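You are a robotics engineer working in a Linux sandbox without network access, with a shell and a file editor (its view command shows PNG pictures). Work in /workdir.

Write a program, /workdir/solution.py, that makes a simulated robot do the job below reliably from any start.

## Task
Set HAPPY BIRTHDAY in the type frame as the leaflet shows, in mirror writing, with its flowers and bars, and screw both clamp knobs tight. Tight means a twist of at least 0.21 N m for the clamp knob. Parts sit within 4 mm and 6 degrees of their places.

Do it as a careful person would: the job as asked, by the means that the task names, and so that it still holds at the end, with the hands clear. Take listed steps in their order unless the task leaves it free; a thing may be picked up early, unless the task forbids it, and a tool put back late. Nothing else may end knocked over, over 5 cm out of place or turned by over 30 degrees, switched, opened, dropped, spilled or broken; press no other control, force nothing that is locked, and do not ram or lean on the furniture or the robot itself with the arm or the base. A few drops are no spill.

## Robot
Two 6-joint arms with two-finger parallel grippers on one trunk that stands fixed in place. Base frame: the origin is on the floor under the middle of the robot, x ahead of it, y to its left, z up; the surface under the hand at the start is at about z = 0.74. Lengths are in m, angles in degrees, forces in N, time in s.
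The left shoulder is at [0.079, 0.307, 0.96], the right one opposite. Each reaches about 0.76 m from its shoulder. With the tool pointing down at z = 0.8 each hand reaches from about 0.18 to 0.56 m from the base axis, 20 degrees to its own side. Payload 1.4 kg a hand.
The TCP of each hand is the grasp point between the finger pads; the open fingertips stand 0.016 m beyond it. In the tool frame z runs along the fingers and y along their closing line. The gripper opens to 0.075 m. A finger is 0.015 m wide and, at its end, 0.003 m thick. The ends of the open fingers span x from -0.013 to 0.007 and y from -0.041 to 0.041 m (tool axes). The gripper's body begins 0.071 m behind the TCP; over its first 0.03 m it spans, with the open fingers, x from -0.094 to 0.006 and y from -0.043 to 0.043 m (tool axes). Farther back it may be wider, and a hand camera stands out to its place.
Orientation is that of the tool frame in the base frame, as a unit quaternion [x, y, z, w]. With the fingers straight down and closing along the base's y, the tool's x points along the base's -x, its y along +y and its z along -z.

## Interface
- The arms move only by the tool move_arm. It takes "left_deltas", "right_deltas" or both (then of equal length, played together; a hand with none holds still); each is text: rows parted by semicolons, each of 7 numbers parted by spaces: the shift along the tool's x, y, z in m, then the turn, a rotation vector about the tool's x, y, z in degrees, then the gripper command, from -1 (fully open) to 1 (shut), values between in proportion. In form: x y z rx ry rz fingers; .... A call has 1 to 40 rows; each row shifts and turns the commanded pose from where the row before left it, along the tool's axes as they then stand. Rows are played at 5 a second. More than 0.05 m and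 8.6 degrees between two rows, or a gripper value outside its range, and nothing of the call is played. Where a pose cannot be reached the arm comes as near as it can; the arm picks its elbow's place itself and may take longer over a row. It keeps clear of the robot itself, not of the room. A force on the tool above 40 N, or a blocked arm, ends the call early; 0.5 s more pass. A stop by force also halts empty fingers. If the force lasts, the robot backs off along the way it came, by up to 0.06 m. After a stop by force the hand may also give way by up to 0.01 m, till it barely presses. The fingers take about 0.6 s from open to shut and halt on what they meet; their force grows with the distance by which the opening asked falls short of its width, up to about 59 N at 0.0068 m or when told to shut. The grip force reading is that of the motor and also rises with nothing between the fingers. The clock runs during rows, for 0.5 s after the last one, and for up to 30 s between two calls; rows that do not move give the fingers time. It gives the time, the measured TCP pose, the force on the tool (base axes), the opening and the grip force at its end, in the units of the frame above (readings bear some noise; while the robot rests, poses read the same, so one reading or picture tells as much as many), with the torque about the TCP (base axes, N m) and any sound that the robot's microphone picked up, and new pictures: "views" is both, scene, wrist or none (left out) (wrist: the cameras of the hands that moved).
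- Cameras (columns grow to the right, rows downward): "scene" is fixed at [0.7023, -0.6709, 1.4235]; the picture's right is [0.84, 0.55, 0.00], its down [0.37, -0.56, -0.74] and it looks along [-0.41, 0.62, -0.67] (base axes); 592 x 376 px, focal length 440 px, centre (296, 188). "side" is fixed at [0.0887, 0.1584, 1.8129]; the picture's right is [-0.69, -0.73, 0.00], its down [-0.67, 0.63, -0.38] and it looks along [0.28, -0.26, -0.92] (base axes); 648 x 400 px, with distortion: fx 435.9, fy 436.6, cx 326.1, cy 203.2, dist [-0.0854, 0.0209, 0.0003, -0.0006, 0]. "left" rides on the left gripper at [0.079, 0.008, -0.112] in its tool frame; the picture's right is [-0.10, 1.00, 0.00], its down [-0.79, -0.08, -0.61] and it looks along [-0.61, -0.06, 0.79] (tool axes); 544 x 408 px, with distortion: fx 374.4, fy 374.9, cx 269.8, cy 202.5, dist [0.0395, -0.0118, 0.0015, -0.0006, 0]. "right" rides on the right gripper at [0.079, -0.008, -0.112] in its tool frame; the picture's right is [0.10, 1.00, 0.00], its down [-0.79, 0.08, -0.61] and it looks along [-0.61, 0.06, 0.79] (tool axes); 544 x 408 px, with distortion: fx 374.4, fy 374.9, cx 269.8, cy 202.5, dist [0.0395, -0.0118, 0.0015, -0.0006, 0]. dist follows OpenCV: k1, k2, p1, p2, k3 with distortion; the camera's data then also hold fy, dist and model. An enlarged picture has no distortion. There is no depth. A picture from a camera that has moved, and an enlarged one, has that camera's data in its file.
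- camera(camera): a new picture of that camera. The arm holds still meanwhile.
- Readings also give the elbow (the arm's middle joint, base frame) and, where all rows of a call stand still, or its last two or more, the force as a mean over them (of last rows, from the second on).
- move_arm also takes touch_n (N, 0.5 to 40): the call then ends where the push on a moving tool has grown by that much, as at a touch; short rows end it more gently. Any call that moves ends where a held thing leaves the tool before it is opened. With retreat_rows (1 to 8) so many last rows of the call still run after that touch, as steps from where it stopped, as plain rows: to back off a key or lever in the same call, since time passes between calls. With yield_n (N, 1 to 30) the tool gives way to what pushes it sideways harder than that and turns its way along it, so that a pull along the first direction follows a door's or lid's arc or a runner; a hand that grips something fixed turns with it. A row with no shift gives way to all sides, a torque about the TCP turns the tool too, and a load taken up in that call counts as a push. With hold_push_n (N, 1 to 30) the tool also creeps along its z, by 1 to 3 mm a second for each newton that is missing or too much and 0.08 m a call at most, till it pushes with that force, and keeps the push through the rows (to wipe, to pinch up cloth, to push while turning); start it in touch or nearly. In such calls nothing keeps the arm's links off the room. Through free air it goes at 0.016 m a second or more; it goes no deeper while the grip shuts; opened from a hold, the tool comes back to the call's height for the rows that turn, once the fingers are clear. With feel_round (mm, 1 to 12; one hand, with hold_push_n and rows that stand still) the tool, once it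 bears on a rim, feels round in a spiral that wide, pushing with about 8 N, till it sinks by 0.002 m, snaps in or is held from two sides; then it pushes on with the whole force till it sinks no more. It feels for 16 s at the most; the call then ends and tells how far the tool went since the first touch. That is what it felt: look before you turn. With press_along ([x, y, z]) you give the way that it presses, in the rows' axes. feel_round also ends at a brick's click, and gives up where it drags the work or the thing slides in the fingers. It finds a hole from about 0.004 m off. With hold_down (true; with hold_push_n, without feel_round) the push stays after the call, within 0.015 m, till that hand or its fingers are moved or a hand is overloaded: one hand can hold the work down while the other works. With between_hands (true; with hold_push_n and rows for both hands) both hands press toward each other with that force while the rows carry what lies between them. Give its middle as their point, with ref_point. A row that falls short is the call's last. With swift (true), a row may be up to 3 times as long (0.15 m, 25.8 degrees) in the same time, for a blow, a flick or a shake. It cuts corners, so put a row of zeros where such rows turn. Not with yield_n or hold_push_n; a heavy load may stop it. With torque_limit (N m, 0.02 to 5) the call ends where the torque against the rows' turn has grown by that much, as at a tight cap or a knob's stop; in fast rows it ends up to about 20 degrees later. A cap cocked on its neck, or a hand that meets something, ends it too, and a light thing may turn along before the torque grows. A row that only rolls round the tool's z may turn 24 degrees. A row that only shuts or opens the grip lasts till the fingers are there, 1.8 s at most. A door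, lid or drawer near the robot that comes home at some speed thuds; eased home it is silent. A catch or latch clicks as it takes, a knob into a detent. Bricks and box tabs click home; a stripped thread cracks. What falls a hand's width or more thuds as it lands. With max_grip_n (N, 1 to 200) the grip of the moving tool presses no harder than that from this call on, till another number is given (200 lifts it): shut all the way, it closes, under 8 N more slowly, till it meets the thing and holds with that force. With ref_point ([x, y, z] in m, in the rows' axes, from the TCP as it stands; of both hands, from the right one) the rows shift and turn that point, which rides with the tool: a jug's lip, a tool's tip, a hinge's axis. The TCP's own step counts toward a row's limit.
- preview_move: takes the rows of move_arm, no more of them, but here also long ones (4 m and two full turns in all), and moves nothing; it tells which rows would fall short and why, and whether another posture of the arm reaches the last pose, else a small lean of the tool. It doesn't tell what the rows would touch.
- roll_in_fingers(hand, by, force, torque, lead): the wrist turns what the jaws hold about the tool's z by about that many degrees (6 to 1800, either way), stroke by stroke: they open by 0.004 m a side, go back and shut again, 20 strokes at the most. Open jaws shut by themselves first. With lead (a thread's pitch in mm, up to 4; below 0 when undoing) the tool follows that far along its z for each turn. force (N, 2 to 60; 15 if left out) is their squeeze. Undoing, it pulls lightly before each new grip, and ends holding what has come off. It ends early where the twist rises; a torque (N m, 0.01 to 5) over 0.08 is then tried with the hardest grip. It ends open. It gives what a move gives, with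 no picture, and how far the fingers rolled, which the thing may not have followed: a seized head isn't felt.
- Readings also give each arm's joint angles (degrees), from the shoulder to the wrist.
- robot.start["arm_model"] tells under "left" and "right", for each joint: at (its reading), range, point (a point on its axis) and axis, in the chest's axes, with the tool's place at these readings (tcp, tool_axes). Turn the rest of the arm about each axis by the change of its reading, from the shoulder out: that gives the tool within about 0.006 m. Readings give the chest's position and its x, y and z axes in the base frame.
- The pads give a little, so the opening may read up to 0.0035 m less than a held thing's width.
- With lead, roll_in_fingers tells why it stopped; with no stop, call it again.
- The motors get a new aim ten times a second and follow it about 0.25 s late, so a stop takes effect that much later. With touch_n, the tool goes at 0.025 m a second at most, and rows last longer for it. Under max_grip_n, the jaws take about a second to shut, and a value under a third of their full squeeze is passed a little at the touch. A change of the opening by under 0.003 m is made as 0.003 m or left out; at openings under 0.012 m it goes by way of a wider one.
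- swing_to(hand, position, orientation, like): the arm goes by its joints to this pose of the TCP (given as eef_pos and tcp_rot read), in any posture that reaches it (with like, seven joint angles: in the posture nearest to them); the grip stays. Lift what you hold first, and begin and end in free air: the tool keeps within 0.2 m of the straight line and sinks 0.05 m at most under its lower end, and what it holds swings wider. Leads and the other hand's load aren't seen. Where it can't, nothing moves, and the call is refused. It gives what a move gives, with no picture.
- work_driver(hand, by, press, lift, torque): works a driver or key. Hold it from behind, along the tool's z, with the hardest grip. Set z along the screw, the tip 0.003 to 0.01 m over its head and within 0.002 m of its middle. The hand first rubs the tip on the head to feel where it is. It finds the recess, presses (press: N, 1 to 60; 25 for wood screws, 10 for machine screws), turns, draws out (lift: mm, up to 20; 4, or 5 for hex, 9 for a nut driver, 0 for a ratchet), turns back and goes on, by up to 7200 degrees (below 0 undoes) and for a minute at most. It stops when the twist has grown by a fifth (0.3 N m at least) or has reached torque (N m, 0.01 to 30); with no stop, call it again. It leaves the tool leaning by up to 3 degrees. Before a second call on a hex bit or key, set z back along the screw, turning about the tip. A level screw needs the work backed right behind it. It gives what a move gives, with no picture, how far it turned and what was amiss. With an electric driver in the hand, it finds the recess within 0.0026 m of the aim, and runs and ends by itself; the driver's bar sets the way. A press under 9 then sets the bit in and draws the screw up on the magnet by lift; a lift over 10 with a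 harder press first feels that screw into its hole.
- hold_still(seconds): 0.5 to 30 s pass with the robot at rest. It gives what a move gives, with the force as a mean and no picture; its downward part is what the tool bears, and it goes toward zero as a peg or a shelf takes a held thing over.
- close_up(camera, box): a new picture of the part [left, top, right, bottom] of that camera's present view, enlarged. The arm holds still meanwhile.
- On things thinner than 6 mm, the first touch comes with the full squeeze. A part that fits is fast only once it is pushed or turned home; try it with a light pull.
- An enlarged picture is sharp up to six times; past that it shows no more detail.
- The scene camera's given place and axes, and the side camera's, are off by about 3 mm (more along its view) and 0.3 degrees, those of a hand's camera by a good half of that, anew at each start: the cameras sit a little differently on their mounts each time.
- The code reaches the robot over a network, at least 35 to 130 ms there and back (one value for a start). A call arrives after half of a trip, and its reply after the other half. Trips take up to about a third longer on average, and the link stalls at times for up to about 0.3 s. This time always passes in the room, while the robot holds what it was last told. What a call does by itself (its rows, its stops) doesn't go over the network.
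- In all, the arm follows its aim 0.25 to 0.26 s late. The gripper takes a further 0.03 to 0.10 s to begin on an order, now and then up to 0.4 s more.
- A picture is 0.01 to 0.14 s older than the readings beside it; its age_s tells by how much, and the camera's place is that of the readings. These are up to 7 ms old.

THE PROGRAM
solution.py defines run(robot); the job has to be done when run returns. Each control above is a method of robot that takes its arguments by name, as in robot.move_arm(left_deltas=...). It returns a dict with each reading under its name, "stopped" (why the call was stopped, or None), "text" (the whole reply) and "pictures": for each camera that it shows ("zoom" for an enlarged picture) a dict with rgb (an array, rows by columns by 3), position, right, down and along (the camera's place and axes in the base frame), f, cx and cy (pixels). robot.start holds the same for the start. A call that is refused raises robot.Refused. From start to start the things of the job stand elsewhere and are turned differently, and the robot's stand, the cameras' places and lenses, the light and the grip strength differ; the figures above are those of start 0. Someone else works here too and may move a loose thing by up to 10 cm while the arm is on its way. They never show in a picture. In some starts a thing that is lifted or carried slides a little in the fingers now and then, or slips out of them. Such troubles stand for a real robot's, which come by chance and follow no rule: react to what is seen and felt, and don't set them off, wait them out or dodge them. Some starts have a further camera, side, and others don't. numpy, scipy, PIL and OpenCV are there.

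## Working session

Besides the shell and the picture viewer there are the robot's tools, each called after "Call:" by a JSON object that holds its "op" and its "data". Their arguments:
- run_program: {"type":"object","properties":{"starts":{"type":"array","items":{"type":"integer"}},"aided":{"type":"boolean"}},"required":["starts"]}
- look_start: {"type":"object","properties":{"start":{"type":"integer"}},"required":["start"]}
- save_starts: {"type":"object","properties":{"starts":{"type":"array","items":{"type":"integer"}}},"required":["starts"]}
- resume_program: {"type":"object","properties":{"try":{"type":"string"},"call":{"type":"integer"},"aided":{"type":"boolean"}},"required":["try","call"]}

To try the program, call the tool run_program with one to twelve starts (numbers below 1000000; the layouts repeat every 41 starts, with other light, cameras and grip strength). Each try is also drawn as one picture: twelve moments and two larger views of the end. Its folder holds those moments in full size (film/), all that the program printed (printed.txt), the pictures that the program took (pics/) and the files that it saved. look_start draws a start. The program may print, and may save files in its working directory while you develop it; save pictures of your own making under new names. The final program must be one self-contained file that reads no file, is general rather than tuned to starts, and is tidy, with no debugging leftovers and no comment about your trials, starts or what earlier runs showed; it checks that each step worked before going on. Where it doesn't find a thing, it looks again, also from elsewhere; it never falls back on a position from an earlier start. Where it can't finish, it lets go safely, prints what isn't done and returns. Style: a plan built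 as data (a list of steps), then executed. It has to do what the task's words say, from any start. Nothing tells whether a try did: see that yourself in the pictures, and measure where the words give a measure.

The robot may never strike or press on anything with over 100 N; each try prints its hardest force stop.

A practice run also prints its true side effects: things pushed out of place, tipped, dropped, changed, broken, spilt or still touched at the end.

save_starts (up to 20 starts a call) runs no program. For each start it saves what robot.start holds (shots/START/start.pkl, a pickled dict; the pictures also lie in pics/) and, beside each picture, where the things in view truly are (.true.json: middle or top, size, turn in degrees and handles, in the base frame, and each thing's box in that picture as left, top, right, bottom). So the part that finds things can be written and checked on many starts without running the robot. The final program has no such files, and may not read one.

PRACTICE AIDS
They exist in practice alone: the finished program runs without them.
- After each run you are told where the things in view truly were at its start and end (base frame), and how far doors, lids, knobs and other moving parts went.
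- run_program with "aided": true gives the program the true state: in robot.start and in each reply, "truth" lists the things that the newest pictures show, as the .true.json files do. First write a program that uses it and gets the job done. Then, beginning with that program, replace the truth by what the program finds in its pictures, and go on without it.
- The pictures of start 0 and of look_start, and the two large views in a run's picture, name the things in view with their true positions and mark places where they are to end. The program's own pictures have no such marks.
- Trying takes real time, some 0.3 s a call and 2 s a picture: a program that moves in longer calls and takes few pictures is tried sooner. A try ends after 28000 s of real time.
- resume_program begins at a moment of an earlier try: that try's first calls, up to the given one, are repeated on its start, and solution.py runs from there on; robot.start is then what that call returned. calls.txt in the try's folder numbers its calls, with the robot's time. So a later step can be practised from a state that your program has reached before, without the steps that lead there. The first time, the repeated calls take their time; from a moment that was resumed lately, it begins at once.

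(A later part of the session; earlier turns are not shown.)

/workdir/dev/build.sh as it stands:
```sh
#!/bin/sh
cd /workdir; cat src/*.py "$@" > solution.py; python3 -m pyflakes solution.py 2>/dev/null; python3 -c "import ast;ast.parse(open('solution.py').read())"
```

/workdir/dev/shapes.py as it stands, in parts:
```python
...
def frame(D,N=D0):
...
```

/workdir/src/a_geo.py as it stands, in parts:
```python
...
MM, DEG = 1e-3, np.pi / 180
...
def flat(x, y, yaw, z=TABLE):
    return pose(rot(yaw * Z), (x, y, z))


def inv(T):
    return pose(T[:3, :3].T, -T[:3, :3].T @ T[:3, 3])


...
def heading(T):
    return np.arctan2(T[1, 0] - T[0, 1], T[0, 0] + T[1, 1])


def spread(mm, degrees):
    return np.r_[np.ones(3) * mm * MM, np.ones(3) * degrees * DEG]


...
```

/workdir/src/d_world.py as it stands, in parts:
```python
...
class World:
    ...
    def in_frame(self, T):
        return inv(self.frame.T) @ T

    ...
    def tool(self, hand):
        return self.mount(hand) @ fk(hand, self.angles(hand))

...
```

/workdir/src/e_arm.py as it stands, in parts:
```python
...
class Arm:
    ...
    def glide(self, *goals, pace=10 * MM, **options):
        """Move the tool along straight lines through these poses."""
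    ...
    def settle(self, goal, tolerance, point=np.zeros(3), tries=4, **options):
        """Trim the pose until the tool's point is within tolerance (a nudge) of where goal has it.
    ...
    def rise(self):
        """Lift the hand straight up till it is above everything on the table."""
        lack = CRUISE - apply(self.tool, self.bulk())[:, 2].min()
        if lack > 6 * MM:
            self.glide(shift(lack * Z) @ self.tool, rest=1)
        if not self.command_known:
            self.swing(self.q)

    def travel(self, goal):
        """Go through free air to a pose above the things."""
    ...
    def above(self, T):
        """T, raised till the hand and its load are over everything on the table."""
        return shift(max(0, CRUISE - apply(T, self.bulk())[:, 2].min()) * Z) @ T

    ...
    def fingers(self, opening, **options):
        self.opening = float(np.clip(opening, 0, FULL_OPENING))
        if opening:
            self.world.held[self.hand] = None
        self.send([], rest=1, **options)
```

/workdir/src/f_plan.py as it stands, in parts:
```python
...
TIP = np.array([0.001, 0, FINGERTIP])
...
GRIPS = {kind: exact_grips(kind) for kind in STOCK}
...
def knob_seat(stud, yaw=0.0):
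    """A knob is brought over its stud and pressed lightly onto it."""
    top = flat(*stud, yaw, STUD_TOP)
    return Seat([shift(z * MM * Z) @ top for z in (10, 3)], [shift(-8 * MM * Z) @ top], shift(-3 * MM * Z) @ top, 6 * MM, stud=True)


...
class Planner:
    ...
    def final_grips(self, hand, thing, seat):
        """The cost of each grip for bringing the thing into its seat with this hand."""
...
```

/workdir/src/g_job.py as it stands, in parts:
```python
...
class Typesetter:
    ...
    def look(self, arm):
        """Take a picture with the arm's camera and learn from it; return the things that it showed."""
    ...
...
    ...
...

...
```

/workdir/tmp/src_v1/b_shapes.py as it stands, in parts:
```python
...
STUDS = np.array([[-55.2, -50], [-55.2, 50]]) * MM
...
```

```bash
        return np.maximum(self.world.strain(hand, tools), self.world.strain(hand, shift(0.03 * Z) @ tools))

    def stroke(self, hand, stud, tool):
        """The longest clockwise turn, from one heading to another, of a knob on this stud with the tool so placed on it."""
        yaws = np.arange(360, -360, -4) * DEG
        poses = self.world.frame.T @ np.array([flat(*stud, yaw, POST_TOP + 8 * MM) for yaw in yaws])
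        costs = self.reach(hand, poses, [Grip(tool, 0, 0)])[:, 0]
        run = max((list(run) for free, run in itertools.groupby(range(len(yaws)), lambda k: costs[k] < 4) if free), key=len, default=[0])
        return yaws[run[0]], yaws[run[-1]]

    def final_grips(self, hand, thing, seat):
        """The cost of each grip for bringing the thing into its seat with this hand."""
        options, frame = GRIPS[thing.kind], self.world.frame.T
        if seat.stud:
            leans = {round(grip.T[2, 0], 3): grip.T for grip in options}
            sweeps = {lean: -np.diff(self.stroke(hand, seat.home[:2, 3], T))[0] for lean, T in leans.items()}
            return np.array([20 / sweep + 4 * abs(grip.T[2, 0]) if (sweep := sweeps[round(grip.T[2, 0], 3)]) > 1 else np.inf for grip in options])
        costs = 2 * self.reach(hand, frame @ np.array(seat.clear + seat.touch), options).max(0)
        for k, grip in enumerate(options):
            if seat.axis is not None and abs((seat.home @ grip.T)[:3, 1] @ seat.axis) < 0.9:
                costs[k] = np.inf
            if np.isfinite(costs[k]):
                costs[k] += grip.cost + self.putting(seat, grip, thing)
        return costs

    def seat_cost(self, kind, seat):
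        return min(self.final_grips(hand, Thing(kind, None), seat).min() for hand in SIDE)

    def free_spots(self, thing):
        """Poses on the table, among the other things, with room around them."""
        world = self.world
        area = ConvexHull([t.T[:2, 3] for t in world.things] + world.found_at).equations
        spots = grid(np.arange(0.2, 0.7, 0.025), np.arange(-0.5, 0.55, 0.025), [TABLE])
        spots = spots[(spots[:, :2] @ area[:, :2].T + area[:, 2]).max(1) < -0.005]
        room = world.solids([thing])
        gaps = room.gap(spots + 4 * MM * Z)
        poses = np.array([flat(x, y, yaw) for (x, y, _), yaw in
                          itertools.product(spots[gaps >= min(0.036, np.percentile(gaps, 90))], np.arange(0, 360, 30) * DEG)])
        if thing.shape.radius > 0.05:
            gaps = np.array([room.gap(apply(T, np.linspace([-0.085, 0, 0.004], [0.085, 0, 0.004], 9))).min() for T in poses])
            poses = poses[gaps >= min(0.024, np.percentile(gaps, 98))]
        return poses

    def relays(self, thing, T, hand, options, spots, onward):
        """Moves of a thing at T to one of these spots, from each of which it costs onward to go on."""
        costs = self.reach(hand, T, options) + [grip.cost for grip in options]
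        moves = []
        for k in np.flatnonzero(np.isfinite(costs)):
            totals = costs[k] + onward + self.reach(hand, spots, [options[k]])[:, 0] + 4 * np.linalg.norm(spots[:, :3, 3] - T[:3, 3], axis=1)
            moves += [Move(RELAY_COST + totals[i], thing, T, hand, options[k], table_seat(self.world.in_frame(spots[i])))
                      for i in np.argsort(totals)[:12:4] if np.isfinite(totals[i])]
        return moves

    def plan(self, things, seat, busy):
        """The best next move for one of these things: into the seat, or to a place on the table that suits it better."""
        kind = things[0].kind
        final = {hand: self.final_grips(hand, things[0], seat) + SWITCH_COST * (hand != busy) for hand in SIDE}
        options, moves = GRIPS[kind], []
        starts = [(thing, thing.T @ turn(yaw * Z)) for thing in things for yaw in (0, np.pi)[:1 + (kind in TWO_WAYS)]]
        for (thing, T), hand in itertools.product(starts, SIDE):
            costs = self.reach(hand, T, options) + final[hand]
            moves += [Move(cost, thing, T, hand, grip, seat) for cost, grip in zip(costs, options) if np.isfinite(cost)]
        best, least = self.cheapest(moves, seat), min(costs.min() for costs in final.values())
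        if best is None or best.cost > RELAY_COST + least:
            spots = self.free_spots(things[0])
            onward = np.min([(self.reach(hand, spots, options) + final[hand]).min(1) for hand in SIDE], 0)
            moves = [move for (thing, T), hand in itertools.product(starts, SIDE) for move in self.relays(thing, T, hand, options, spots, onward)]
            best = self.cheapest(moves, seat, best)
            if best is None or best.cost > 3 * RELAY_COST + least:
                best = self.cheapest([move for thing in things for move in self.rough_relays(thing, spots, onward + RELAY_COST)], seat, best)
        return best

    def rough_relays(self, thing, spots, onward):
        options, moves = rough_grips(thing.kind), []
        for hand in SIDE:
            costs = self.reach(hand, thing.T, options) + [grip.cost for grip in options]
            few = np.argsort(costs)[:150]
            costs = [costs[k] + self.taking(thing.T, options[k], thing)[0] if np.isfinite(costs[k]) else np.inf for k in few]
            moves += self.relays(thing, thing.T, hand, [options[few[k]] for k in np.argsort(costs)[:8]], spots, onward)
        return moves

    def cheapest(self, moves, seat, best=None):
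        """The best of these moves once the room for the hand is reckoned in."""
        for move in sorted(moves, key=lambda move: move.cost):
            if best is not None and move.cost > best.cost:
                break
            extra, move.opening = self.taking(move.T, move.grip, move.thing)
            move.cost += extra + (self.putting(move.seat, move.grip, move.thing) if move.seat is not seat and np.isfinite(extra) else 0)
            if move.cost < (best.cost if best else np.inf):
                best = move
        return best

    def takeable(self, thing):
        """The least cost of gripping a thing where it lies."""
        options = GRIPS[thing.kind]
        moves = [Move(cost, thing, thing.T, hand, grip, None) for hand in SIDE
                 for cost, grip in zip(self.reach(hand, thing.T, options), options) if np.isfinite(cost)]
        return getattr(self.cheapest(moves, None), 'cost', np.inf)

    def stroking(self, turns, costs, start, end, touched):
        """The cost, hand and turn (one of these) with which the shut fingers best go from one point to another."""
        options = []
        for hand in SIDE:
            strains = np.max([self.world.strain(hand, shift(p) @ turns) for p in (start, end, start + 0.025 * Z)], 0)
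            options += [(cost, hand, T) for cost, T in zip(strains + costs, turns) if np.isfinite(cost)]
        best = (np.inf, None, None)
        for cost, hand, T in sorted(options, key=lambda option: option[0])[:300]:
            if cost < best[0]:
                best = min(best, (cost + self.crowding([shift(p) @ T for p in (start + 0.015 * Z, start)], [0], None)
                                  + self.crowding([shift(end) @ T], [0], touched) * (touched is not None), hand, T), key=lambda option: option[0])
        return best

    def pushing(self, start, end):
        way = unit(end - start)
        turns = np.array([turn(-tilt * np.cross(Z, way)) @ downward(np.zeros(3), np.arctan2(way[1], way[0]) + yaw, lean) @ shift(-TIP)
                          for tilt, yaw, lean in grid([10, 20, 30, 40], [-90, 0, 90, 180], range(-10, 45, 10)) * DEG])
        return self.stroking(turns, 3 * (1 + turns[:, 2, 2]), start, end, None)

    def dragging(self, thing):
        """How best to draw a thing to a handier place with a fingertip on its top: from where to where, the hand and its turn."""
        room, top = self.world.solids([thing]), thing.shape.corners[:, 2].max()

        def awkward(points):
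            far = np.min([np.linalg.norm((points - shoulder(hand))[..., :2], axis=-1) for hand in SIDE], 0)
            return np.maximum(0, far - 0.55) + np.maximum(0, 0.28 - points[..., 0])

        rim = apply(thing.T, thing.shape.edges[thing.shape.edges[:, 2] < MM, :3]) + 3 * MM * Z
        least = min(4 * MM, room.gap(rim).min() - MM)
        ways = [length * rot(yaw * Z)[:, 0] for length, yaw in grid([0.015, 0.03, 0.045, 0.06], np.arange(0, 360, 15) * DEG)]
        ways = [way for way in ways if all(room.gap(rim + share * way).min() > least for share in (0.25, 0.5, 0.75, 1))]
        tips = np.vstack([FINGER[:4], FINGER[:4] * [1, -1, 1]])
        turns = [downward(np.zeros(3), yaw, lean) @ turn(roll * Z) for yaw, lean, roll in
                 grid(range(0, 360, 15), range(0, 70, 6), range(-120, 121, 30)) * DEG]
        turns = np.array([shift(-np.average(p := apply(T, tips), 0, np.exp(-(p[:, 2] - p[:, 2].min()) / (0.3 * MM)))) @ T for T in turns])
        for way in sorted(ways, key=lambda way: awkward(thing.middle + way) + 0.3 * max(0, 0.02 - room.gap(rim + way).min()))[:12:3]:
            start = apply(thing.T, top * Z) - 3 * MM * unit(way)
            cost, hand, T = self.stroking(turns, 2 * (1 + turns[:, 2, 2]), start + 4 * MM * Z, start + way, thing)
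            if np.isfinite(cost):
                return start, start + way, hand, T
        raise Trouble(f'the {thing.kind} is out of reach')


E
cat > src/g_job.py <<'E'
# ---------------------------------------------------------------- the job

PITCH, KNOB_SEATED = 0.9 * MM, 22 * MM
TIGHT = 0.33


class Typesetter:
    def __init__(self, robot):
        self.robot, self.world = robot, World()
        self.arms = {hand: Arm(robot, self.world, hand) for hand in SIDE}
        self.planner, self.dice = Planner(self.world), np.random.default_rng(0)
        self.busy, self.parts, self.lost_at = 'left', {}, {}

    def take_turn(self, hand):
        """The arm of this hand, with the other one out of its way."""
        for other in self.arms.values():
            if other.hand != hand:
                other.park()
        self.busy = hand
        return self.arms[hand]

    # Looking.

    def look(self, arm):
        """Take a picture with the arm's camera and learn from it; return the things that it showed."""
        view = arm.view = View(self.robot.camera(camera=arm.hand)['pictures'][arm.hand], arm.hand)
        self.world.aim(view)
        tool = arm.tool
        margin = grid([-.0015, .0015], [-.0015, .002], [-.0015, .0015])
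        view.cover(apply(tool, prism(rectangle(0.096, 0.14, (-0.042, 0)), -0.09, -0.056)))
        for s in (-1, 1):
            view.cover(apply(tool, ((FINGER[:, None] + margin).reshape(-1, 3) + Y * arm.width / 2) * [1, s, 1]))
        if arm.held:
            view.balance(self.world.grey[arm.hand])
            self.check_grasp(arm, view)
            for hull in arm.held.shape.hulls:
                view.cover(apply(tool @ arm.grasp, (hull[:, None] + margin).reshape(-1, 3)))
        self.world.prepare(view)
        return self.world.observe(view)

    def check_grasp(self, arm, view):
        """See how the held thing lies between the fingers, and whether it has slid."""
        tool, thing = arm.tool, arm.held
        T = tool @ arm.grasp
        axes = carry(T[:3, 3] - apply(tool, TIP)) @ np.kron(np.eye(2), tool[:3, :3])
        pivot = 0.2 if thing.kind == 'knob' else 1
        stayed, slid = [fit_edges(view, thing.shape, T, axes @ np.diag((np.array(doubt) * spread(1, 1)) ** 2) @ axes.T, play, Solids([]))
                        for doubt, play in (([0.8, 0.8, 0.6, 0.4, pivot, 0.4], 2 * MM), ([4, 1.2, 4, 0.8, 7 * pivot, 0.8], 9 * MM))]
        shares = [fit.share if fit is not None and fit.count >= 15 else 0 for fit in (stayed, slid)]
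        self.log('  grasp', [fit and ((offset(arm.grasp, inv(tool) @ fit.T) / spread(1, 1)).round(1), round(float(fit.share), 2)) for fit in (stayed, slid)])
        if shares[1] > max(0.55, shares[0] + 0.12):
            arm.grasp, arm.grasp_share = inv(tool) @ slid.T, shares[1]
        elif shares[0] > max(0.5, arm.grasp_share - 0.05):
            arm.grasp, arm.grasp_share = inv(tool) @ stayed.T, max(shares[0], arm.grasp_share)

    def scan(self, points, weights, heights):
        """Look from wherever shows the most weight of these points; return the view and the things in it."""
        world, best = self.world, (0, None, None)
        for hand, arm in self.arms.items():
            n = 1500
            targets = points[self.dice.choice(len(points), n, p=weights / weights.sum())]
            yaws, leans, tilts = self.dice.uniform([-180, -25, -25], [180, 45, 25], (n, 3)).T * DEG
            poses = np.array([downward(np.zeros(3), yaw, lean) @ turn(tilt * X) for yaw, lean, tilt in zip(yaws, leans, tilts)])
            sight = poses[:, :3, :3] @ [-0.45, 0, 0.893]
            eyes = targets + sight * (self.dice.uniform(*heights, n) / sight[:, 2])[:, None]
            poses[:, :3, 3] = eyes - poses[:, :3, :3] @ HAND_CAMERA[hand][:3, 3]
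            costs = world.strain(hand, poses) + abs(world.angles_for(hand, poses) - world.angles(hand)).max(1) + 3 * (hand != self.busy)
            bulk, blind = arm.bulk()[::3], arm.blind_view()
            for k in np.flatnonzero(np.isfinite(costs))[:150]:
                body = apply(poses[k], bulk)
                if body[:, 2].min() > CRUISE + 0.005 and world.easel.gap(body).min() > 0.035 and (body[:, 1] * SIDE[hand]).min() > -0.25:
                    blind.T = poses[k] @ HAND_CAMERA[hand]
                    gain = weights @ (self.shown(blind, points) * np.minimum(blind.detail(points), 1 / heights[0] / 3)) / (1 + costs[k] / 12)
                    best = max(best, (gain, hand, poses[k]), key=lambda option: option[0])
        if not best[0]:
            raise Trouble('there is no place left to look from')
        arm = self.take_turn(best[1])
        arm.rise()
        arm.opening = 0.0
        arm.travel(best[2])
        seen = self.look(arm)
        return arm.view, seen

    def shown(self, view, points):
        corners = points[:, None] + grid([-0.018, 0.018], [-0.018, 0.018], [0])
        return view.shows(corners).all(1) & (view.detail(points) > 0.7) & ~self.world.easel.hide(points, view.eye, 0.01)

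    def search(self, found, near=None, most=30):
        """Scan the table, beginning round the point near, till found() holds; return whether it does."""
        world = self.world
        points = grid(world.frame.T[0, 3] + np.arange(-0.21, 0.26, 0.025), np.arange(-0.52, 0.6, 0.025), [TABLE + 0.015])
        points = points[world.easel.gap(points) > 0.01]
        weights = np.exp(-((points[:, 1] - world.frame.T[1, 3]) / 0.5) ** 4)
        if near is not None:
            weights = 0.02 * weights + np.exp(-((points - near)[:, :2] ** 2).sum(1) / 0.09 ** 2)
        for k in range(most):
            if found():
                break
            for thing in world.things:
                if not thing.sure and world.lacking()[thing.kind]:
                    weights[np.linalg.norm(points - thing.middle, axis=1) < 0.03] += 2 * weights.mean()
            view, _ = self.scan(points, weights, (0.24, 0.34) if k < 15 and near is None else (0.2, 0.3))
            weights[self.shown(view, points)] *= 0.15
            self.log('scan', dict(world.lacking()))
        return found()

    def inspect(self, things):
        """Look at these things from close above; return the pose of each as it would be if it need not lie flat."""
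        poses = dict.fromkeys(things)
        for _ in range(3):
            left = [thing for thing in things if poses[thing] is None]
            if left:
                points = np.vstack([apply(t.T, np.linspace(t.shape.corners.min(0), t.shape.corners.max(0), 5)[::4 if t.shape.radius < 0.05 else 1])
                                    for t in left])
                view, _ = self.scan(points, np.ones(len(points)), (0.17, 0.27))
                poses.update({thing: self.world.fit_freely(view, thing) for thing in left})
        return poses

    # Handling.

    def pick(self, arm, thing, grip, opening):
        """Close in on the thing, grip it and lift it."""
        self.lost_at[thing.kind] = thing.middle
        arm.rise()
        arm.opening = opening
        arm.travel(arm.above(thing.T @ grip.T))
        if thing not in self.look(arm) and not grip.rough:
            thing.missed = 1
            raise Trouble(f'the {thing.kind} is not where it was')
        if not np.isfinite(self.planner.taking(thing.T, grip, thing)[0]):
            raise Trouble(f'something is in the way of the {thing.kind}')
        arm.glide(thing.T @ grip.T)
        seen = self.look(arm)
        self.log('  pick miss', thing in seen, (offset(thing.T @ grip.T, arm.tool) / spread(1, 1)).round(1))
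        arm.settle(thing.T @ grip.T, np.array([1.5, 1.5, 1.2, 2, 2, 2]) * spread(1, 1), TIP)
        self.log('  pick set ', (offset(thing.T @ grip.T, arm.tool) / spread(1, 1)).round(1))
        grasp = inv(arm.tool) @ thing.T
        arm.fingers(0, max_grip_n=200)
        self.log('  width', arm.width, grip.width, arm.reply[arm.hand + '_grip_force'])
        if not (6 * MM if grip.rough else grip.width - 4.5 * MM) < arm.width < grip.width + 2 * MM:
            arm.fingers(opening)
            thing.missed = 1
            raise Trouble(f'the fingers did not close on the {thing.kind}')
        self.world.remove(thing)
        arm.take(thing, shift(apply(grasp, grip.T[:3, 3]) * [1, 0, 1]) @ inv(grip.T))
        arm.grasp_share = 0.0
        arm.rise()
        self.look(arm)

    def lower(self, arm, seat, tolerance=np.array([1, 1.5, 1.5, 1, 2, 1.5])):
        """Bring the held thing into its seat."""
        world = self.world

        def tool_at(T):
            return world.frame.T @ T @ inv(arm.grasp)

        arm.travel(arm.above(tool_at(seat.clear[0])))
        self.look(arm)
        for T in seat.clear:
            if abs(offset(arm.tool, tool_at(T))[:3]).max() > 2 * MM:
                arm.glide(tool_at(T), pace=6 * MM)
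                self.look(arm)
            self.log('  put miss', (offset(world.frame.T @ T, arm.tool @ arm.grasp) / spread(1, 1)).round(1))
            arm.settle(tool_at(T), tolerance * spread(1, 1) * (1 if T is seat.clear[-1] else 1.6), arm.grasp[:3, 3])
            self.log('  put set ', (offset(world.frame.T @ T, arm.tool @ arm.grasp) / spread(1, 1)).round(1))
        arm.glide(*map(tool_at, seat.touch), pace=4 * MM, touching=True)
        self.log('  put down', (offset(world.frame.T @ seat.touch[-1], arm.tool @ arm.grasp) / spread(1, 1)).round(1))

    def put(self, arm, seat, rough=False):
        """Bring the held thing into its seat and let go; return whether it is seen to lie there."""
        world, thing = self.world, arm.held
        self.lower(arm, seat)
        arm.fingers(arm.width + 2 * MM + 2 * seat.release)
        thing.T, thing.merit = world.frame.T @ seat.home, 1.0
        self.lost_at[thing.kind] = thing.middle
        world.add(thing, np.r_[2.5 * MM, 2.5 * MM, LYING_FLAT[2:5], (4 if rough else 1) * min(5 * DEG, 2 * MM / thing.shape.radius)])
        if seat.shove:
            arm.glide(shift(seat.shove * world.frame.T[:3, 0] + 1.5 * MM * (Y + Z)) @ arm.tool, pace=5 * MM, touching=True, rest=1)
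            arm.glide(shift(-4 * MM * world.frame.T[:3, 0]) @ arm.tool, rest=0, touching=True)
        arm.rise()
        seen = thing in self.look(arm)
        self.log('  lies', seen, (offset(world.frame.T @ seat.home, thing.T) / spread(1, 1)).round(1))
        return seen

    def stroke(self, hand, T, start, end, press, moved):
        """Lead the shut fingers, turned as T, from one point to another, pressing down by so much."""
        arm = self.take_turn(hand)
        arm.rise()
        arm.opening = 0.0
        above = shift(start + (4 * MM if press else 0) * Z) @ T
        arm.travel(arm.above(above))
        self.look(arm)
        arm.glide(above)
        arm.settle(above, spread(2, 3), apply(inv(T), np.zeros(3)))
        if press:
            arm.glide(shift(start - press * Z) @ T, pace=5 * MM, touching=True, rest=1)
        arm.glide(shift(end - press * Z) @ T, pace=5 * MM, touching=True)
        self.log('  stroked', (offset(shift(end) @ T, arm.tool) / spread(1, 1)).round(1))
        if not press:
            arm.glide(shift(4 * MM * unit(start - end)) @ arm.tool, touching=True, rest=0)
        for thing, way in moved.items():
            thing.T = shift(way) @ thing.T
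            self.world.loosen(thing, 2 + np.linalg.norm(way) / MM / 10, min(15 if press else 4, 3 * MM / thing.shape.radius / DEG))
        arm.rise()
        return self.look(arm)

    def push(self, start, end, moved):
        """Push with shut fingertips from one point of the frame to another."""
        start, end = apply(self.world.frame.T, np.array([start, end]))
        cost, hand, T = self.planner.pushing(start, end)
        self.log('push', cost, hand)
        if hand is None:
            raise Trouble('there is no room to push')
        self.stroke(hand, T, start, end, 0, moved)

    def drag(self, thing):
        start, end, hand, T = self.planner.dragging(thing)
        self.log('drag', thing.kind, hand, start, end, T[:3, 2], T[:3, 1])
        self.lost_at[thing.kind] = end
        thing.missed = thing not in self.stroke(hand, T, start, end, 8 * MM, {thing: end - start})

    def take_for(self, kind, seat):
        """Get a thing of this kind into a hand that can bring it into the seat; return that arm."""
        world = self.world
        for _ in range(10):
            if not self.search(lambda: world.loose(kind), self.lost_at.get(kind)):
                raise Trouble(f'no {kind} was found')
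            move = self.planner.plan(world.loose(kind), seat, self.busy)
            if move is None:
                self.drag(world.loose(kind)[0])
                continue
            self.log('move', kind, move.hand, 'cost %.1f' % move.cost, 'direct' if move.seat is seat else 'relay', 'rough' * move.grip.rough, move.T[:2, 3], move.grip.T[:3, 3] / MM, move.grip.T[:3, 2], move.opening)
            arm = self.make(move, move.seat is not seat)
            if arm.held:
                return arm
        raise Trouble(f'the {kind} could not be taken')

    def make(self, move, relay):
        arm, move.thing.T = self.take_turn(move.hand), move.T
        self.pick(arm, move.thing, move.grip, move.opening)
        if relay:
            move.thing.missed = not self.put(arm, move.seat, move.grip.rough)
        return arm

    def recover(self):
        """After trouble: lift the hand clear, and lay down on the table whatever it still holds."""
        for arm in self.arms.values():
            if arm.held:
                self.lost_at[arm.held.kind] = arm.tool[:3, 3]
                arm.fingers(0)
                if arm.width < arm.held_width / 2:
                    self.world.held[arm.hand] = None
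            elif arm.width > 6 * MM and not arm.opening:
                arm.fingers(arm.width + 10 * MM)
            arm.rise()
            if arm.held:
                thing, grip = arm.held, Grip(inv(arm.grasp), arm.width, 0)
                spots = self.planner.free_spots(thing)
                costs = self.planner.reach(arm.hand, spots, [grip])[:, 0] + 4 * np.linalg.norm(spots[:, :3, 3] - arm.tool[:3, 3], axis=1)
                seats = [(costs[k], table_seat(self.world.in_frame(spots[k]))) for k in np.argsort(costs)[:30]]
                thing.missed = not self.put(arm, min(seats, key=lambda s: s[0] + self.planner.putting(s[1], grip, thing))[1], True)

    # The steps.

    def find_frame(self):
        """Find the frame and the leaflet behind it, from well above the table."""
        for arm in self.arms.values():
            arm.swing(ik(arm.hand, arm.home()))
        for x, y, yaw, hand in itertools.product((0.38, 0.3), (0.17, 0.06), (60, 30), SIDE):
            arm = self.take_turn(hand)
            arm.opening = 0.0
            arm.travel(downward([x, y * SIDE[hand], 0.93], -yaw * DEG * SIDE[hand], -5 * DEG))
            self.look(arm)
            if self.world.frame is not None:
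                break
        else:
            raise Trouble('the type frame was not found')
        frame, found = self.world.frame.T, []
        for hand, lean in ((arm.hand, 35), *itertools.product(SIDE, (45, 25))):
            arm = self.take_turn(hand)
            arm.travel(downward([frame[0, 3] - 0.06, frame[1, 3] + 0.06 * SIDE[hand], 0.98], -15 * DEG * SIDE[hand], lean * DEG))
            self.look(arm)
            found.append(find_leaflet(arm.view, frame))
            if found[-1][0] > 0.55:
                break
        self.world.easel = EASEL.at(max(found, key=lambda entry: entry[0])[1])
        self.log('frame', self.world.frame.T[:3, 3], 'easel', [(m, T[:2, 3], heading(T)) for m, T in found])

    def find_parts(self):
        self.search(lambda: not self.world.lacking(), most=20)
        self.world.found_at = [thing.T[:2, 3] for thing in self.world.things]

    def fetch_far_parts(self):
        """While the frame is empty the hand can reach low over it: bring in the parts that lie behind it."""
        world, planner = self.world, self.planner
        for _ in range(14):
            far = [thing for kind in STOCK for thing in world.loose(kind) if world.in_frame(thing.T)[0, 3] > 0 and planner.takeable(thing) > 6]
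            if not far:
                break
            thing = far[0]
            spots = planner.free_spots(thing)
            handy = np.min([planner.reach(hand, spots, GRIPS[thing.kind]).mean(1, where=np.array([g.cost < 0.3 for g in GRIPS[thing.kind]])) for hand in SIDE], 0)
            move = planner.cheapest(planner.rough_relays(thing, spots, np.minimum(handy, 9)), None)
            self.log('fetch', thing.kind, thing.T[:2, 3], move and (move.cost, move.hand, move.grip.T[:3, 2], move.grip.cost))
            if move is None or move.cost > 35:
                self.drag(thing)
            else:
                self.make(move, True)
            self.search(lambda: thing.sure or not world.lacking()[thing.kind], self.lost_at[thing.kind], 4)

    def set_part(self, name, kind, seat, place):
        """Bring a part into its seat in the frame and make sure that it lies flat there."""
        arm = self.take_for(kind, seat)
        thing, thing.placed, thing.place = arm.held, True, place
        if not self.put(arm, seat) or thing.shape.radius > 0.05:
            T = self.inspect([thing])[thing]
            lift = None if T is None else apply(self.world.in_frame(T), thing.shape.corners[thing.shape.corners[:, 2] == 0])[:, 2].max() - BED
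            self.log('  inspected', lift, (offset(self.world.frame.T @ seat.home, thing.T) / spread(1, 1)).round(1))
            if T is None or lift > 4.5 * MM:
                thing.placed, thing.missed, thing.T = False, T is None, thing.T if T is None else T
                self.world.add(thing, spread(1.5, 1.5 * MM / thing.shape.radius / DEG))
                raise Trouble(f'the {kind} does not lie flat in the frame')
        self.parts[name] = thing

    def outline(self, name):
        """A part's corners, in the frame's axes."""
        thing = self.parts[name]
        return apply(self.world.in_frame(thing.T), thing.shape.corners)

    def lay_bar(self, row, x):
        """Lay a spacing bar at x, or as far short of it as the arms need."""
        if row:
            face = min(self.outline(name)[:, 0].min() for name in self.parts) - BAR[1] / 2
            seats = [bar_seat(face, gap * MM, 0) for gap in (5, 8, 11, 14, 17, 20) if face - gap * MM > -0.035 or gap == 5]
        else:
            seats = [bar_seat(x, 2 * MM, 11 * MM)] + [bar_seat(x, gap * MM, 0) for gap in (12, 20, 28)]
        costs = [self.planner.seat_cost('bar', seat) + (3 if row else 4) * k for k, seat in enumerate(seats)]
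        self.log('bar seats', costs)
        self.set_part(('bar', row), 'bar', seats[np.argmin(costs)], flat(x, 0, np.pi / 2, BED))

    def set_block(self, row, k, x, y):
        kind, bar = ROWS[row][k], self.world.in_frame(self.parts['bar', row].T)
        face = bar[0, 3] + (y - bar[1, 3]) * bar[0, 0] / bar[1, 0] - BAR[1] / 2
        backed = face > x + DEPTH / 2 - 4 * MM
        gap = max(0, self.outline((row, k - 1))[:, 1].max() - (y - WIDTH[kind] / 2)) if k else 0
        height = 13 if k == len(ROWS[row]) - 1 else 6 if k else 4
        seat = block_seat(face - DEPTH / 2, y, gap + 4 * MM, height * MM, (16 if backed else 13) * MM)
        self.set_part((row, k), kind, seat, flat(x, y, -np.pi / 2, BED))

    def shortfall(self, name):
        """How far a part lies short of its place toward the far rail, at its worst corner."""
        thing = self.parts[name]
        return apply(thing.place, thing.shape.corners)[:, 0].min() - self.outline(name)[:, 0].min()

    def push_up(self, names, allowed):
        """Push those of these parts that lie short toward the far rail, with all that is before them."""
        for _ in range(2 * len(names) + 3):
            name = max(names, key=self.shortfall)
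            thing, corners = self.parts[name], self.outline(name)
            self.log('short', [round(self.shortfall(n) / MM, 1) for n in names])
            if self.shortfall(name) < allowed:
                return
            y = corners[:, 1].mean()
            if thing.kind == 'bar':
                y += np.clip(8 * (corners[corners[:, 1] < y, 0].min() - corners[corners[:, 1] > y, 0].min()), -0.04, 0.04)
            home = apply(thing.place, thing.shape.corners)[:, 0].min()
            moved = {t: (self.world.frame.T @ t.place - t.T)[:3, 3] * X for t in self.parts.values() if t is thing or t.place[0, 3] > home + 0.02}
            self.push([corners[:, 0].min() - 11 * MM, y, BED + 7 * MM], [home + 4 * MM, y, BED + 7 * MM], moved)
            self.inspect([thing])
        raise Trouble('the type does not close up')

    def lay_clamp(self, x):
        self.set_part('clamp', 'clamp', clamp_seat(x), flat(x, 0, np.pi / 2, BED))

    def roll(self, arm, stud, tool, yaws, heights, pace=7.5 * DEG, **options):
        """Turn the hand about a stud, from the first of these headings and heights of the knob to the second."""
        n = int(abs(yaws[1] - yaws[0]) / pace) + 3
        arm.follow([self.world.angles_for(arm.hand, self.world.frame.T @ flat(*stud, np.interp(s, (0, 1), yaws), np.interp(s, (0, 1), heights)) @ tool)
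                    for s in eased(n)], **options)

    def start_knob(self, k):
        """Press a knob onto its stud and turn it till a light pull shows that the thread has caught."""
        world, stud = self.world, STUDS[k]
        arm = self.take_for('knob', knob_seat(stud))
        for aside in grid([0, -1, 1], [0, -1, 1])[[0, 0, 1, 2, 3, 6, 0]] * 1.2 * MM:
            yaws = self.planner.stroke(arm.hand, stud, inv(arm.grasp))
            seat = knob_seat(stud + aside, yaws[0])
            self.lower(arm, seat, np.array([0.6, 0.6, 1.5, 1, 1, 4]))
            self.log('knob pressed', np.array(yaws) / DEG, world.in_frame(arm.tool @ arm.grasp)[:3, 3] / MM)
            self.roll(arm, stud, inv(arm.grasp), yaws, [seat.touch[0][2, 3]] * 2, touching=True)
            low = arm.tool
            arm.glide(shift(7 * MM * Z) @ low, pace=3 * MM, touching=True)
            self.log('knob pulled', world.in_frame(low @ arm.grasp)[:3, 3] / MM, (arm.tool - low)[:3, 3] / MM, arm.reply[arm.hand + '_contact_force'])
            if (arm.tool - low)[2, 3] < 3 * MM and world.in_frame(low @ arm.grasp)[2, 3] < STUD_TOP - MM:
                thing, thing.placed, thing.T = arm.held, True, world.frame.T @ flat(*stud, 0, STUD_TOP - 4 * MM)
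                arm.glide(low, pace=3 * MM, touching=True, rest=0)
                arm.fingers(2 * (KNOB_RADIUS + seat.release))
                self.parts['knob', k] = world.add(thing, np.r_[0.3 * MM, 0.3 * MM, 1.5 * MM, LYING_FLAT[3:]])
                return
        raise Trouble('the knob does not catch on its stud')

    def tighten_knob(self, k):
        """Turn a knob on its stud, stroke by stroke, till it takes the full twist."""
        world, stud, thing = self.world, STUDS[k], self.parts['knob', k]
        opening = 2 * KNOB_RADIUS + 12 * MM
        options = [(cost + SWITCH_COST * (hand != self.busy), hand, grip.T) for hand in SIDE
                   for cost, grip in zip(self.planner.final_grips(hand, thing, knob_seat(stud)), GRIPS['knob'])]
        _, hand, tool = min(options, key=lambda option: option[0])
        arm, yaws, resisted = self.take_turn(hand), self.planner.stroke(hand, stud, tool), False

        def regrip(force, look):
            height = world.in_frame(thing.T)[2, 3]
            goal = world.frame.T @ flat(*stud, yaws[0], height) @ tool
            if arm.opening == opening and np.linalg.norm(offset(arm.tool @ shift(TIP), goal @ shift(TIP))[:3]) < 0.01:
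                yaw = (heading(world.in_frame(arm.tool @ inv(tool))) - np.mean(yaws) + np.pi) % (2 * np.pi) - np.pi + np.mean(yaws)
                self.roll(arm, stud, tool, (yaw, yaws[0]), [height] * 2, rest=1)
            else:
                arm.rise()
                arm.opening = opening
                arm.travel(arm.above(goal))
                self.look(arm)
                arm.glide(goal)
            if look:
                self.look(arm)
                height = world.in_frame(thing.T)[2, 3]
            arm.settle(world.frame.T @ flat(*stud, yaws[0], height) @ tool, np.array([1.5, 1.5, 1.5, 2, 2, 5]) * spread(1, 1), TIP)
            arm.fingers(0, max_grip_n=force)
            if abs(arm.width - 2 * KNOB_RADIUS) > 3 * MM:
                raise Trouble('the knob is not on its stud')
            return height

        for count in range(int(9 * 2 * np.pi / (yaws[0] - yaws[1])) + 6):
            height = regrip(200 if resisted else 35, resisted or count % 3 == 0)
            sweep = (yaws[0], max(yaws[1], yaws[0] - 50 * DEG)) if resisted else yaws
            self.roll(arm, stud, tool, sweep, [height - MM] * 2, (1.5 if resisted else 7.5) * DEG, touching=True, rest=0,
                      torque_limit=TIGHT if resisted else 0.12)
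            stopped, twist = arm.reply['stopped'], arm.reply[hand + '_ft_torque'][2]
            self.log('stroke', resisted, round(height / MM, 1), round(heading(world.in_frame(arm.tool @ inv(tool))) / DEG), np.array(sweep) / DEG, twist, stopped)
            arm.fingers(opening)
            if resisted and stopped and height < KNOB_SEATED + 2 * MM:
                arm.rise()
                return
            thing.T = shift(-PITCH * (sweep[0] - sweep[1]) / (2 * np.pi) * (not stopped) * Z) @ thing.T
            world.cov[world.slots[thing][2], world.slots[thing][2]] += (0.4 * MM) ** 2
            resisted = bool(stopped)
        raise Trouble('the knob does not come tight')

    def finish(self):
        for arm in self.arms.values():
            arm.park()


def make_plan():
    """The steps, each as its description, its method and that method's arguments."""
    steps = [('find the type frame', Typesetter.find_frame, ()), ('find the parts', Typesetter.find_parts, ()),
             ('fetch the parts behind the frame', Typesetter.fetch_far_parts, ())]
    x = INSIDE[0]
    for row, text in enumerate(ROWS):
        steps.append((f'lay spacing bar {row + 1}', Typesetter.lay_bar, (row, x - BAR[1] / 2)))
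        if row:
            steps.append(('close up the first row', Typesetter.push_up, ([('bar', row)], 1.5 * MM)))
        x, y = x - BAR[1] - DEPTH, -INSIDE[1]
        for k, kind in enumerate(text):
            steps.append((f'set {kind} of {text}', Typesetter.set_block, (row, k, x + DEPTH / 2, y + WIDTH[kind] / 2)))
            y += WIDTH[kind]
    steps += [('close up the second row', Typesetter.push_up, ([(1, k) for k in range(len(ROWS[1]))], 2 * MM)),
              ('lay the clamp bar', Typesetter.lay_clamp, (x - CLAMP[1] / 2,))]
    for k in range(len(STUDS)):
        steps += [(f'start knob {k + 1} on its stud', Typesetter.start_knob, (k,)), (f'screw knob {k + 1} tight', Typesetter.tighten_knob, (k,))]
    return steps + [('take the hands clear', Typesetter.finish, ())]


PLAN = make_plan()
ATTEMPTS = 7


def carry_out(job, step):
    """Do one step, recovering and trying again after trouble; return the last trouble if it stays undone."""
    _, method, arguments = step
    trouble = None
    for _ in range(ATTEMPTS):
        try:
            if trouble:
                job.recover()
            return method(job, *arguments)
        except (Trouble, job.robot.Refused) as error:
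            job.log('TROUBLE', step[0], error)
            trouble = error
    return trouble


def run(robot):
    job = Typesetter(robot)
    for k, step in enumerate(PLAN):
        job.log('==', step[0])
        trouble = carry_out(job, step)
        if trouble:
            carry_out(job, ('let go', Typesetter.recover, ()))
            carry_out(job, PLAN[-1])
            print(f'Stopped: {trouble}. Not done: ' + '; '.join(text for text, _, _ in PLAN[k:]) + '.')
            return
    print('The type is set and both knobs are tight.')
E
cat > dev/full.py <<'E'

_run=run
def run(robot):
    t0=_time.time();rec=_Rec(robot)
    try: _run(rec)
    except Exception: _log(rec,_tb.format_exc());print(_tb.format_exc()[-300:])
    print('%.0f s'%(_time.time()-t0))
E
sh dev/build.sh dev/rec.py dev/full.py
```

```text
(no output)
```

```bash
cd /workdir; cat > dev/x7.py <<'E'

def probe(job,k):
    """measure the break-away torque, then turn on till the fingers slip"""
    w=job.world;stud=STUDS[k];thing=job.parts['knob',k];arm=job.arms[job.busy];hand=arm.hand
    costs=job.planner.final_grips(hand,thing,knob_seat(stud));tool=GRIPS['knob'][costs.argmin()].T
    yaws=job.planner.stroke(hand,stud,tool);h=w.in_frame(thing.T)[2,3];y=yaws[0]-20*DEG
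    goal=w.frame.T@flat(*stud,y,h)@tool
    arm.travel(arm.above(goal));job.look(arm);arm.glide(goal);job.look(arm);arm.settle(goal,spread(1,2),TIP);arm.fingers(0,max_grip_n=200)
    for d in ([2]*8 if k else [-3]*14):
        job.roll(arm,stud,tool,(y,y+d*DEG),[h]*2,touching=True);y+=d*DEG
        job.log('probe',round(y/DEG),round(heading(w.in_frame(arm.tool@inv(tool)))/DEG,1),arm.reply[hand+'_ft_torque'],arm.width,[l for l in arm.reply['text'].split('\n') if 'sound' in l or 'heard' in l])
    arm.fingers(.037);arm.rise()
PLAN=PLAN[:3]+PLAN[-6:-3]+[('probe',probe,(0,))]+PLAN[-3:-1]+[('probe',probe,(1,))]+PLAN[-1:]
E
sh dev/build.sh dev/rec.py dev/full.py dev/x7.py
```

```text
(no output)
```

Call:
{"op": "run_program", "data": {"starts": [1,4]}}

```text
start 1: the program ran to its end; ended at 1586 s after 622 calls; force stops 0; side effects: none; picture: runs/016_start1/film.png
truly, at the start (base frame, m): flower type block middle [0.323, -0.156, 0.752], turned 144.0 degrees; letter h type block middle [0.318, -0.25, 0.752], turned 56.0 degrees; letter a type block middle [0.25, 0.402, 0.752], turned 66.0 degrees; letter p type block middle [0.49, -0.232, 0.752], turned -72.0 degrees; letter p type block middle [0.271, 0.031, 0.752], turned -172.0 degrees; letter y type block middle [0.484, 0.357, 0.752], turned -42.0 degrees; flower type block middle [0.29, 0.172, 0.752], turned -7.0 degrees; letter b type block middle [0.317, 0.332, 0.752], turned 125.0 degrees; letter i type block middle [0.349, -0.056, 0.752], turned -172.0 degrees; letter t type block middle [0.288, 0.092, 0.752], turned -17.0 degrees; letter h type block middle [0.241, 0.106, 0.752], turned 80.0 degrees; letter d type block middle [0.251, -0.259, 0.752], turned -66.0 degrees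; letter a type block middle [0.302, 0.273, 0.752], turned -131.0 degrees; letter y type block middle [0.485, -0.133, 0.752], turned -29.0 degrees; spacing bar middle [0.561, 0.252, 0.747], turned 90.0 degrees; spacing bar middle [0.501, 0.497, 0.747], turned 173.0 degrees
truly, at the end (base frame, m): flower type block middle [0.323, -0.156, 0.752], turned 144.0 degrees; letter h type block middle [0.318, -0.25, 0.752], turned 56.0 degrees; letter a type block middle [0.25, 0.402, 0.752], turned 66.0 degrees; letter p type block middle [0.49, -0.232, 0.752], turned -72.0 degrees; letter p type block middle [0.271, 0.031, 0.752], turned -172.0 degrees; letter y type block middle [0.484, 0.357, 0.752], turned -42.0 degrees; flower type block middle [0.29, 0.172, 0.752], turned -7.0 degrees; letter b type block middle [0.317, 0.332, 0.752], turned 125.0 degrees; letter i type block middle [0.349, -0.056, 0.752], turned -172.0 degrees; letter r type block middle [0.243, 0.527, 0.752], turned -114.0 degrees; letter t type block middle [0.288, 0.092, 0.752], turned -17.0 degrees; letter h type block middle [0.241, 0.106, 0.752], turned 80.0 degrees; letter d type block middle [0.251, -0.259, 0.752], turned -66.0 degrees; letter a type block middle [0.302, 0.273, 0.752], turned -131.0 degrees; letter y type block middle [0.485, -0.133, 0.752], turned -29.0 degrees; spacing bar middle [0.561, 0.252, 0.747], turned 90.0 degrees
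The type is set and both knobs are tight.
1296 s

start 4: the program ran to its end; ended at 1967 s after 873 calls; force stops 0; side effects: none; picture: runs/016_start4/film.png
truly, at the start (base frame, m): flower type block middle [0.441, -0.021, 0.752], turned -163.0 degrees; letter h type block middle [0.463, -0.363, 0.752], turned -78.0 degrees; letter a type block middle [0.545, 0.4, 0.752], turned 53.0 degrees; letter p type block middle [0.427, 0.145, 0.752], turned -14.0 degrees; letter p type block middle [0.44, -0.45, 0.752], turned 70.0 degrees; letter y type block middle [0.706, -0.012, 0.752], turned -177.0 degrees; flower type block middle [0.565, 0.324, 0.752], turned -157.0 degrees; letter b type block middle [0.545, 0.179, 0.752], turned -103.0 degrees; letter i type block middle [0.397, -0.064, 0.752], turned 169.0 degrees; letter r type block middle [0.708, 0.068, 0.752], turned -163.0 degrees; letter t type block middle [0.433, -0.28, 0.752], turned 61.0 degrees; letter h type block middle [0.383, 0.377, 0.752], turned 40.0 degrees; letter d type block middle [0.49, -0.294, 0.752], turned -20.0 degrees; letter a type block middle [0.412, 0.215, 0.752], turned 134.0 degrees; letter y type block middle [0.427, -0.142, 0.752], turned 80.0 degrees; spacing bar middle [0.632, 0.201, 0.747], turned -94.0 degrees
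truly, at the end (base frame, m): flower type block middle [0.441, -0.021, 0.752], turned -163.0 degrees; letter h type block middle [0.463, -0.363, 0.752], turned -78.0 degrees; letter a type block middle [0.545, 0.4, 0.752], turned 53.0 degrees; letter p type block middle [0.427, 0.145, 0.752], turned -14.0 degrees; letter p type block middle [0.44, -0.45, 0.752], turned 70.0 degrees; letter y type block middle [0.705, -0.206, 0.752], turned -169.0 degrees; flower type block middle [0.565, 0.324, 0.752], turned -157.0 degrees; letter b type block middle [0.545, 0.179, 0.752], turned -103.0 degrees; letter i type block middle [0.397, -0.064, 0.752], turned 169.0 degrees; letter r type block middle [0.506, 0.103, 0.752], turned -119.0 degrees; letter t type block middle [0.433, -0.28, 0.752], turned 61.0 degrees; letter h type block middle [0.383, 0.377, 0.752], turned 40.0 degrees; letter d type block middle [0.49, -0.294, 0.752], turned -20.0 degrees; letter a type block middle [0.412, 0.215, 0.752], turned 134.0 degrees; letter y type block middle [0.427, -0.142, 0.752], turned 80.0 degrees; spacing bar middle [0.506, 0.279, 0.747], turned -79.0 degrees
The type is set and both knobs are tight.
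1611 s
```

```bash
cd /workdir; grep -v "grasp \[\|scan\|pick \|put miss" runs/016_start1/out.txt | cut -c1-190 | awk 'NR<75 || NR%6==0' | head -130
```

```text
   0     0 == find the type frame
   8    14 frame [0.411 0.099 0.74 ] easel [(np.float64(0.6867156250753716), array([0.62 , 0.033]), np.float64(0.10908307824964561))]
   8    14 == find the parts
  28    73 == fetch the parts behind the frame
  28    73 == lay the clamp bar
  28    73 move clamp right cost 1.5 direct  [ 0.413 -0.197] [-7.134  0.    33.356] [ 0.5    0.    -0.866] 0.03
  34    90   width 0.0116 0.012 49.7
  40    98   put set  [-0.8  1.2  2.1  0.1 -0.3  0.2]
  46   105   put set  [-0.4 -0.5  1.4 -0.3 -0.5  0.2]
  47   110   put down [ 2.2  5.9  3.8  1.3 -0.8  0.4]
  50   114   lies True [ 3.9  2.7 -0.   0.   0.   0.6]
  53   124   inspected 0.0016228371391715096 [ 3.8  0.3  0.1  0.  -0.   0.7]
  53   124 == start knob 1 on its stud
  53   124 move knob left cost 5.1 direct  [ 0.398 -0.039] [ 0.5    0.866 30.   ] [ 0.  0. -1.] 0.043
  58   131   width 0.0247 0.025 50.3
  64   138   put set  [-0.8  0.5  0.7  0.1  0.2 -0.2]
  67   142   put set  [-0.4 -0.3 -0.1 -0.1  0.3 -0.8]
  68   144   put down [ 0.1 -0.   3.3  0.1 -0.1 -0.4]
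  68   144 knob pressed [  16. -216.] [-55.059 -50.044  26.33 ]
  70   154 knob pulled [-53.283 -48.606  25.571] [-0.776 -0.605  0.579] [2.2, -0.1, -7.9]
  72   156 == screw knob 1 tight
  77   178 stroke False 27.0 -154 [  76. -156.] 0.06 None
  82   191 STOPPED move_arm stopped in row 4 (left hand): the torque grew by the amount asked; the commanded pose is now the measured one
  82   191 stroke False 26.4 71 [  76. -156.] -0.1 stopped in row 4 (left hand): the torque grew by the amount asked; the commanded pose is now the measured one
  87   203 stroke True 26.4 29 [76. 26.] 0.07 None
  92   217 stroke False 26.3 -153 [  76. -156.] 0.03 None
  99   239 stroke False 25.7 -153 [  76. -156.] 0.06 None
 107   263 stroke False 25.1 -152 [  76. -156.] 0.04 None
 116   287 stroke False 24.5 -152 [  76. -156.] 0.04 None
 124   311 stroke False 23.9 -152 [  76. -156.] 0.03 None
 132   334 stroke False 23.4 -152 [  76. -156.] 0.06 None
 141   358 stroke False 22.8 -152 [  76. -156.] 0.06 None
 149   382 stroke False 22.2 -151 [  76. -156.] 0.22 None
 157   406 stroke False 21.6 -151 [  76. -156.] 0.27 None
 166   430 stroke False 21.0 -151 [  76. -156.] 0.22 None
 174   453 stroke False 20.5 -151 [  76. -156.] 0.21 None
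 182   476 stroke False 19.9 -151 [  76. -156.] 0.23 None
 191   500 stroke False 19.3 -151 [  76. -156.] 0.2 None
 199   524 stroke False 18.7 -150 [  76. -156.] 0.23 None
 203   542 stroke False 18.1 -151 [  76. -156.] 0.28 None
 212   566 stroke False 17.6 -151 [  76. -156.] 0.21 None
 213   567 TROUBLE screw knob 1 tight the knob does not come tight
 226   589 STOPPED move_arm stopped in row 4 (left hand): the torque grew by the amount asked; the commanded pose is now the measured one
 226   589 stroke False 17.0 70 [  76. -156.] -0.26 stopped in row 4 (left hand): the torque grew by the amount asked; the commanded pose is now the measured one
 235   607 stroke True 17.0 30 [76. 26.] 0.24 None
 243   626 stroke False 16.8 -151 [  76. -156.] 0.24 None
 252   649 stroke False 16.2 -151 [  76. -156.] 0.26 None
 260   673 stroke False 15.7 -151 [  76. -156.] 0.27 None
 268   697 stroke False 15.1 -151 [  76. -156.] 0.26 None
 277   720 stroke False 14.5 -152 [  76. -156.] 0.26 None
 282   740 stroke False 13.9 -152 [  76. -156.] 0.23 None
 290   763 stroke False 13.3 -151 [  76. -156.] 0.26 None
 297   784 stroke False 12.8 -152 [  76. -156.] 0.27 None
 305   808 stroke False 12.2 -151 [  76. -156.] 0.27 None
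 313   831 stroke False 11.6 -151 [  76. -156.] 0.21 None
 322   855 stroke False 11.0 -151 [  76. -156.] 0.21 None
 329   877 stroke False 10.4 -152 [  76. -156.] 0.28 None
 337   900 stroke False 9.8 -151 [  76. -156.] 0.23 None
 346   924 stroke False 9.3 -150 [  76. -156.] 0.46 None
 352   945 stroke False 8.7 -151 [  76. -156.] 0.17 None
 359   967 stroke False 8.1 -152 [  76. -156.] 0.21 None
 365   987 stroke False 7.5 -152 [  76. -156.] 0.18 None
 366   988 TROUBLE screw knob 1 tight the knob does not come tight
 379  1009 STOPPED move_arm stopped in row 4 (left hand): the torque grew by the amount asked; the commanded pose is now the measured one
 379  1009 stroke False 6.9 73 [  76. -156.] -0.08 stopped in row 4 (left hand): the torque grew by the amount asked; the commanded pose is now the measured one
 384  1015 STOPPED move_arm stopped in row 6 (left hand): the torque grew by the amount asked; the commanded pose is now the measured one
 384  1015 stroke True 6.9 76 [76. 26.] 0.09 stopped in row 6 (left hand): the torque grew by the amount asked; the commanded pose is now the measured one
 388  1020 == probe
 398  1032 probe 53 53.5 [-0.05, -0.01, 0.31] 0.0267 []
 399  1034 probe 50 50.3 [-0.01, 0.06, 0.15] 0.0265 []
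 400  1036 probe 47 46.2 [0.0, 0.05, 0.06] 0.0262 []
 401  1038 probe 44 42.9 [-0.05, 0.03, -0.06] 0.0255 []
 402  1040 probe 41 40.7 [-0.08, -0.15, 0.14] 0.0253 []
 403  1042 probe 38 38.8 [-0.11, -0.16, 0.34] 0.0252 []
 407  1049 probe 26 29.4 [-0.01, -0.04, 0.69] 0.0257 []
 424  1074 probe 53 52.2 [0.1, -0.06, 0.05] 0.0 []
 430  1085 probe 35 34.3 [0.07, -0.04, 0.09] 0.0 []
 436  1096 probe 17 16.1 [0.06, -0.04, 0.08] 0.0 []
 460  1130   put set  [-0.6 -0.2 -1.3 -0.3 -0.1  1. ]
 470  1161 stroke False 27.0 -34 [  92. -144.] -0.05 stopped in row 21 (left hand): the torque grew by the amount asked; the commanded pose is now the measured one
 504  1275 stroke False 24.5 -142 [  92. -144.] 0.08 None
 534  1370 stroke False 22.6 -140 [  92. -144.] 0.24 None
 572  1497 stroke False 19.0 -141 [  92. -144.] 0.28 None
 598  1549 stroke True 17.8 79 [92. 42.] -0.04 stopped in row 15 (left hand): the torque grew by the amount asked; the commanded pose is now the measured one
 616  1574 probe 82 78.7 [-0.05, -0.09, -0.34] 0.0247 []
```

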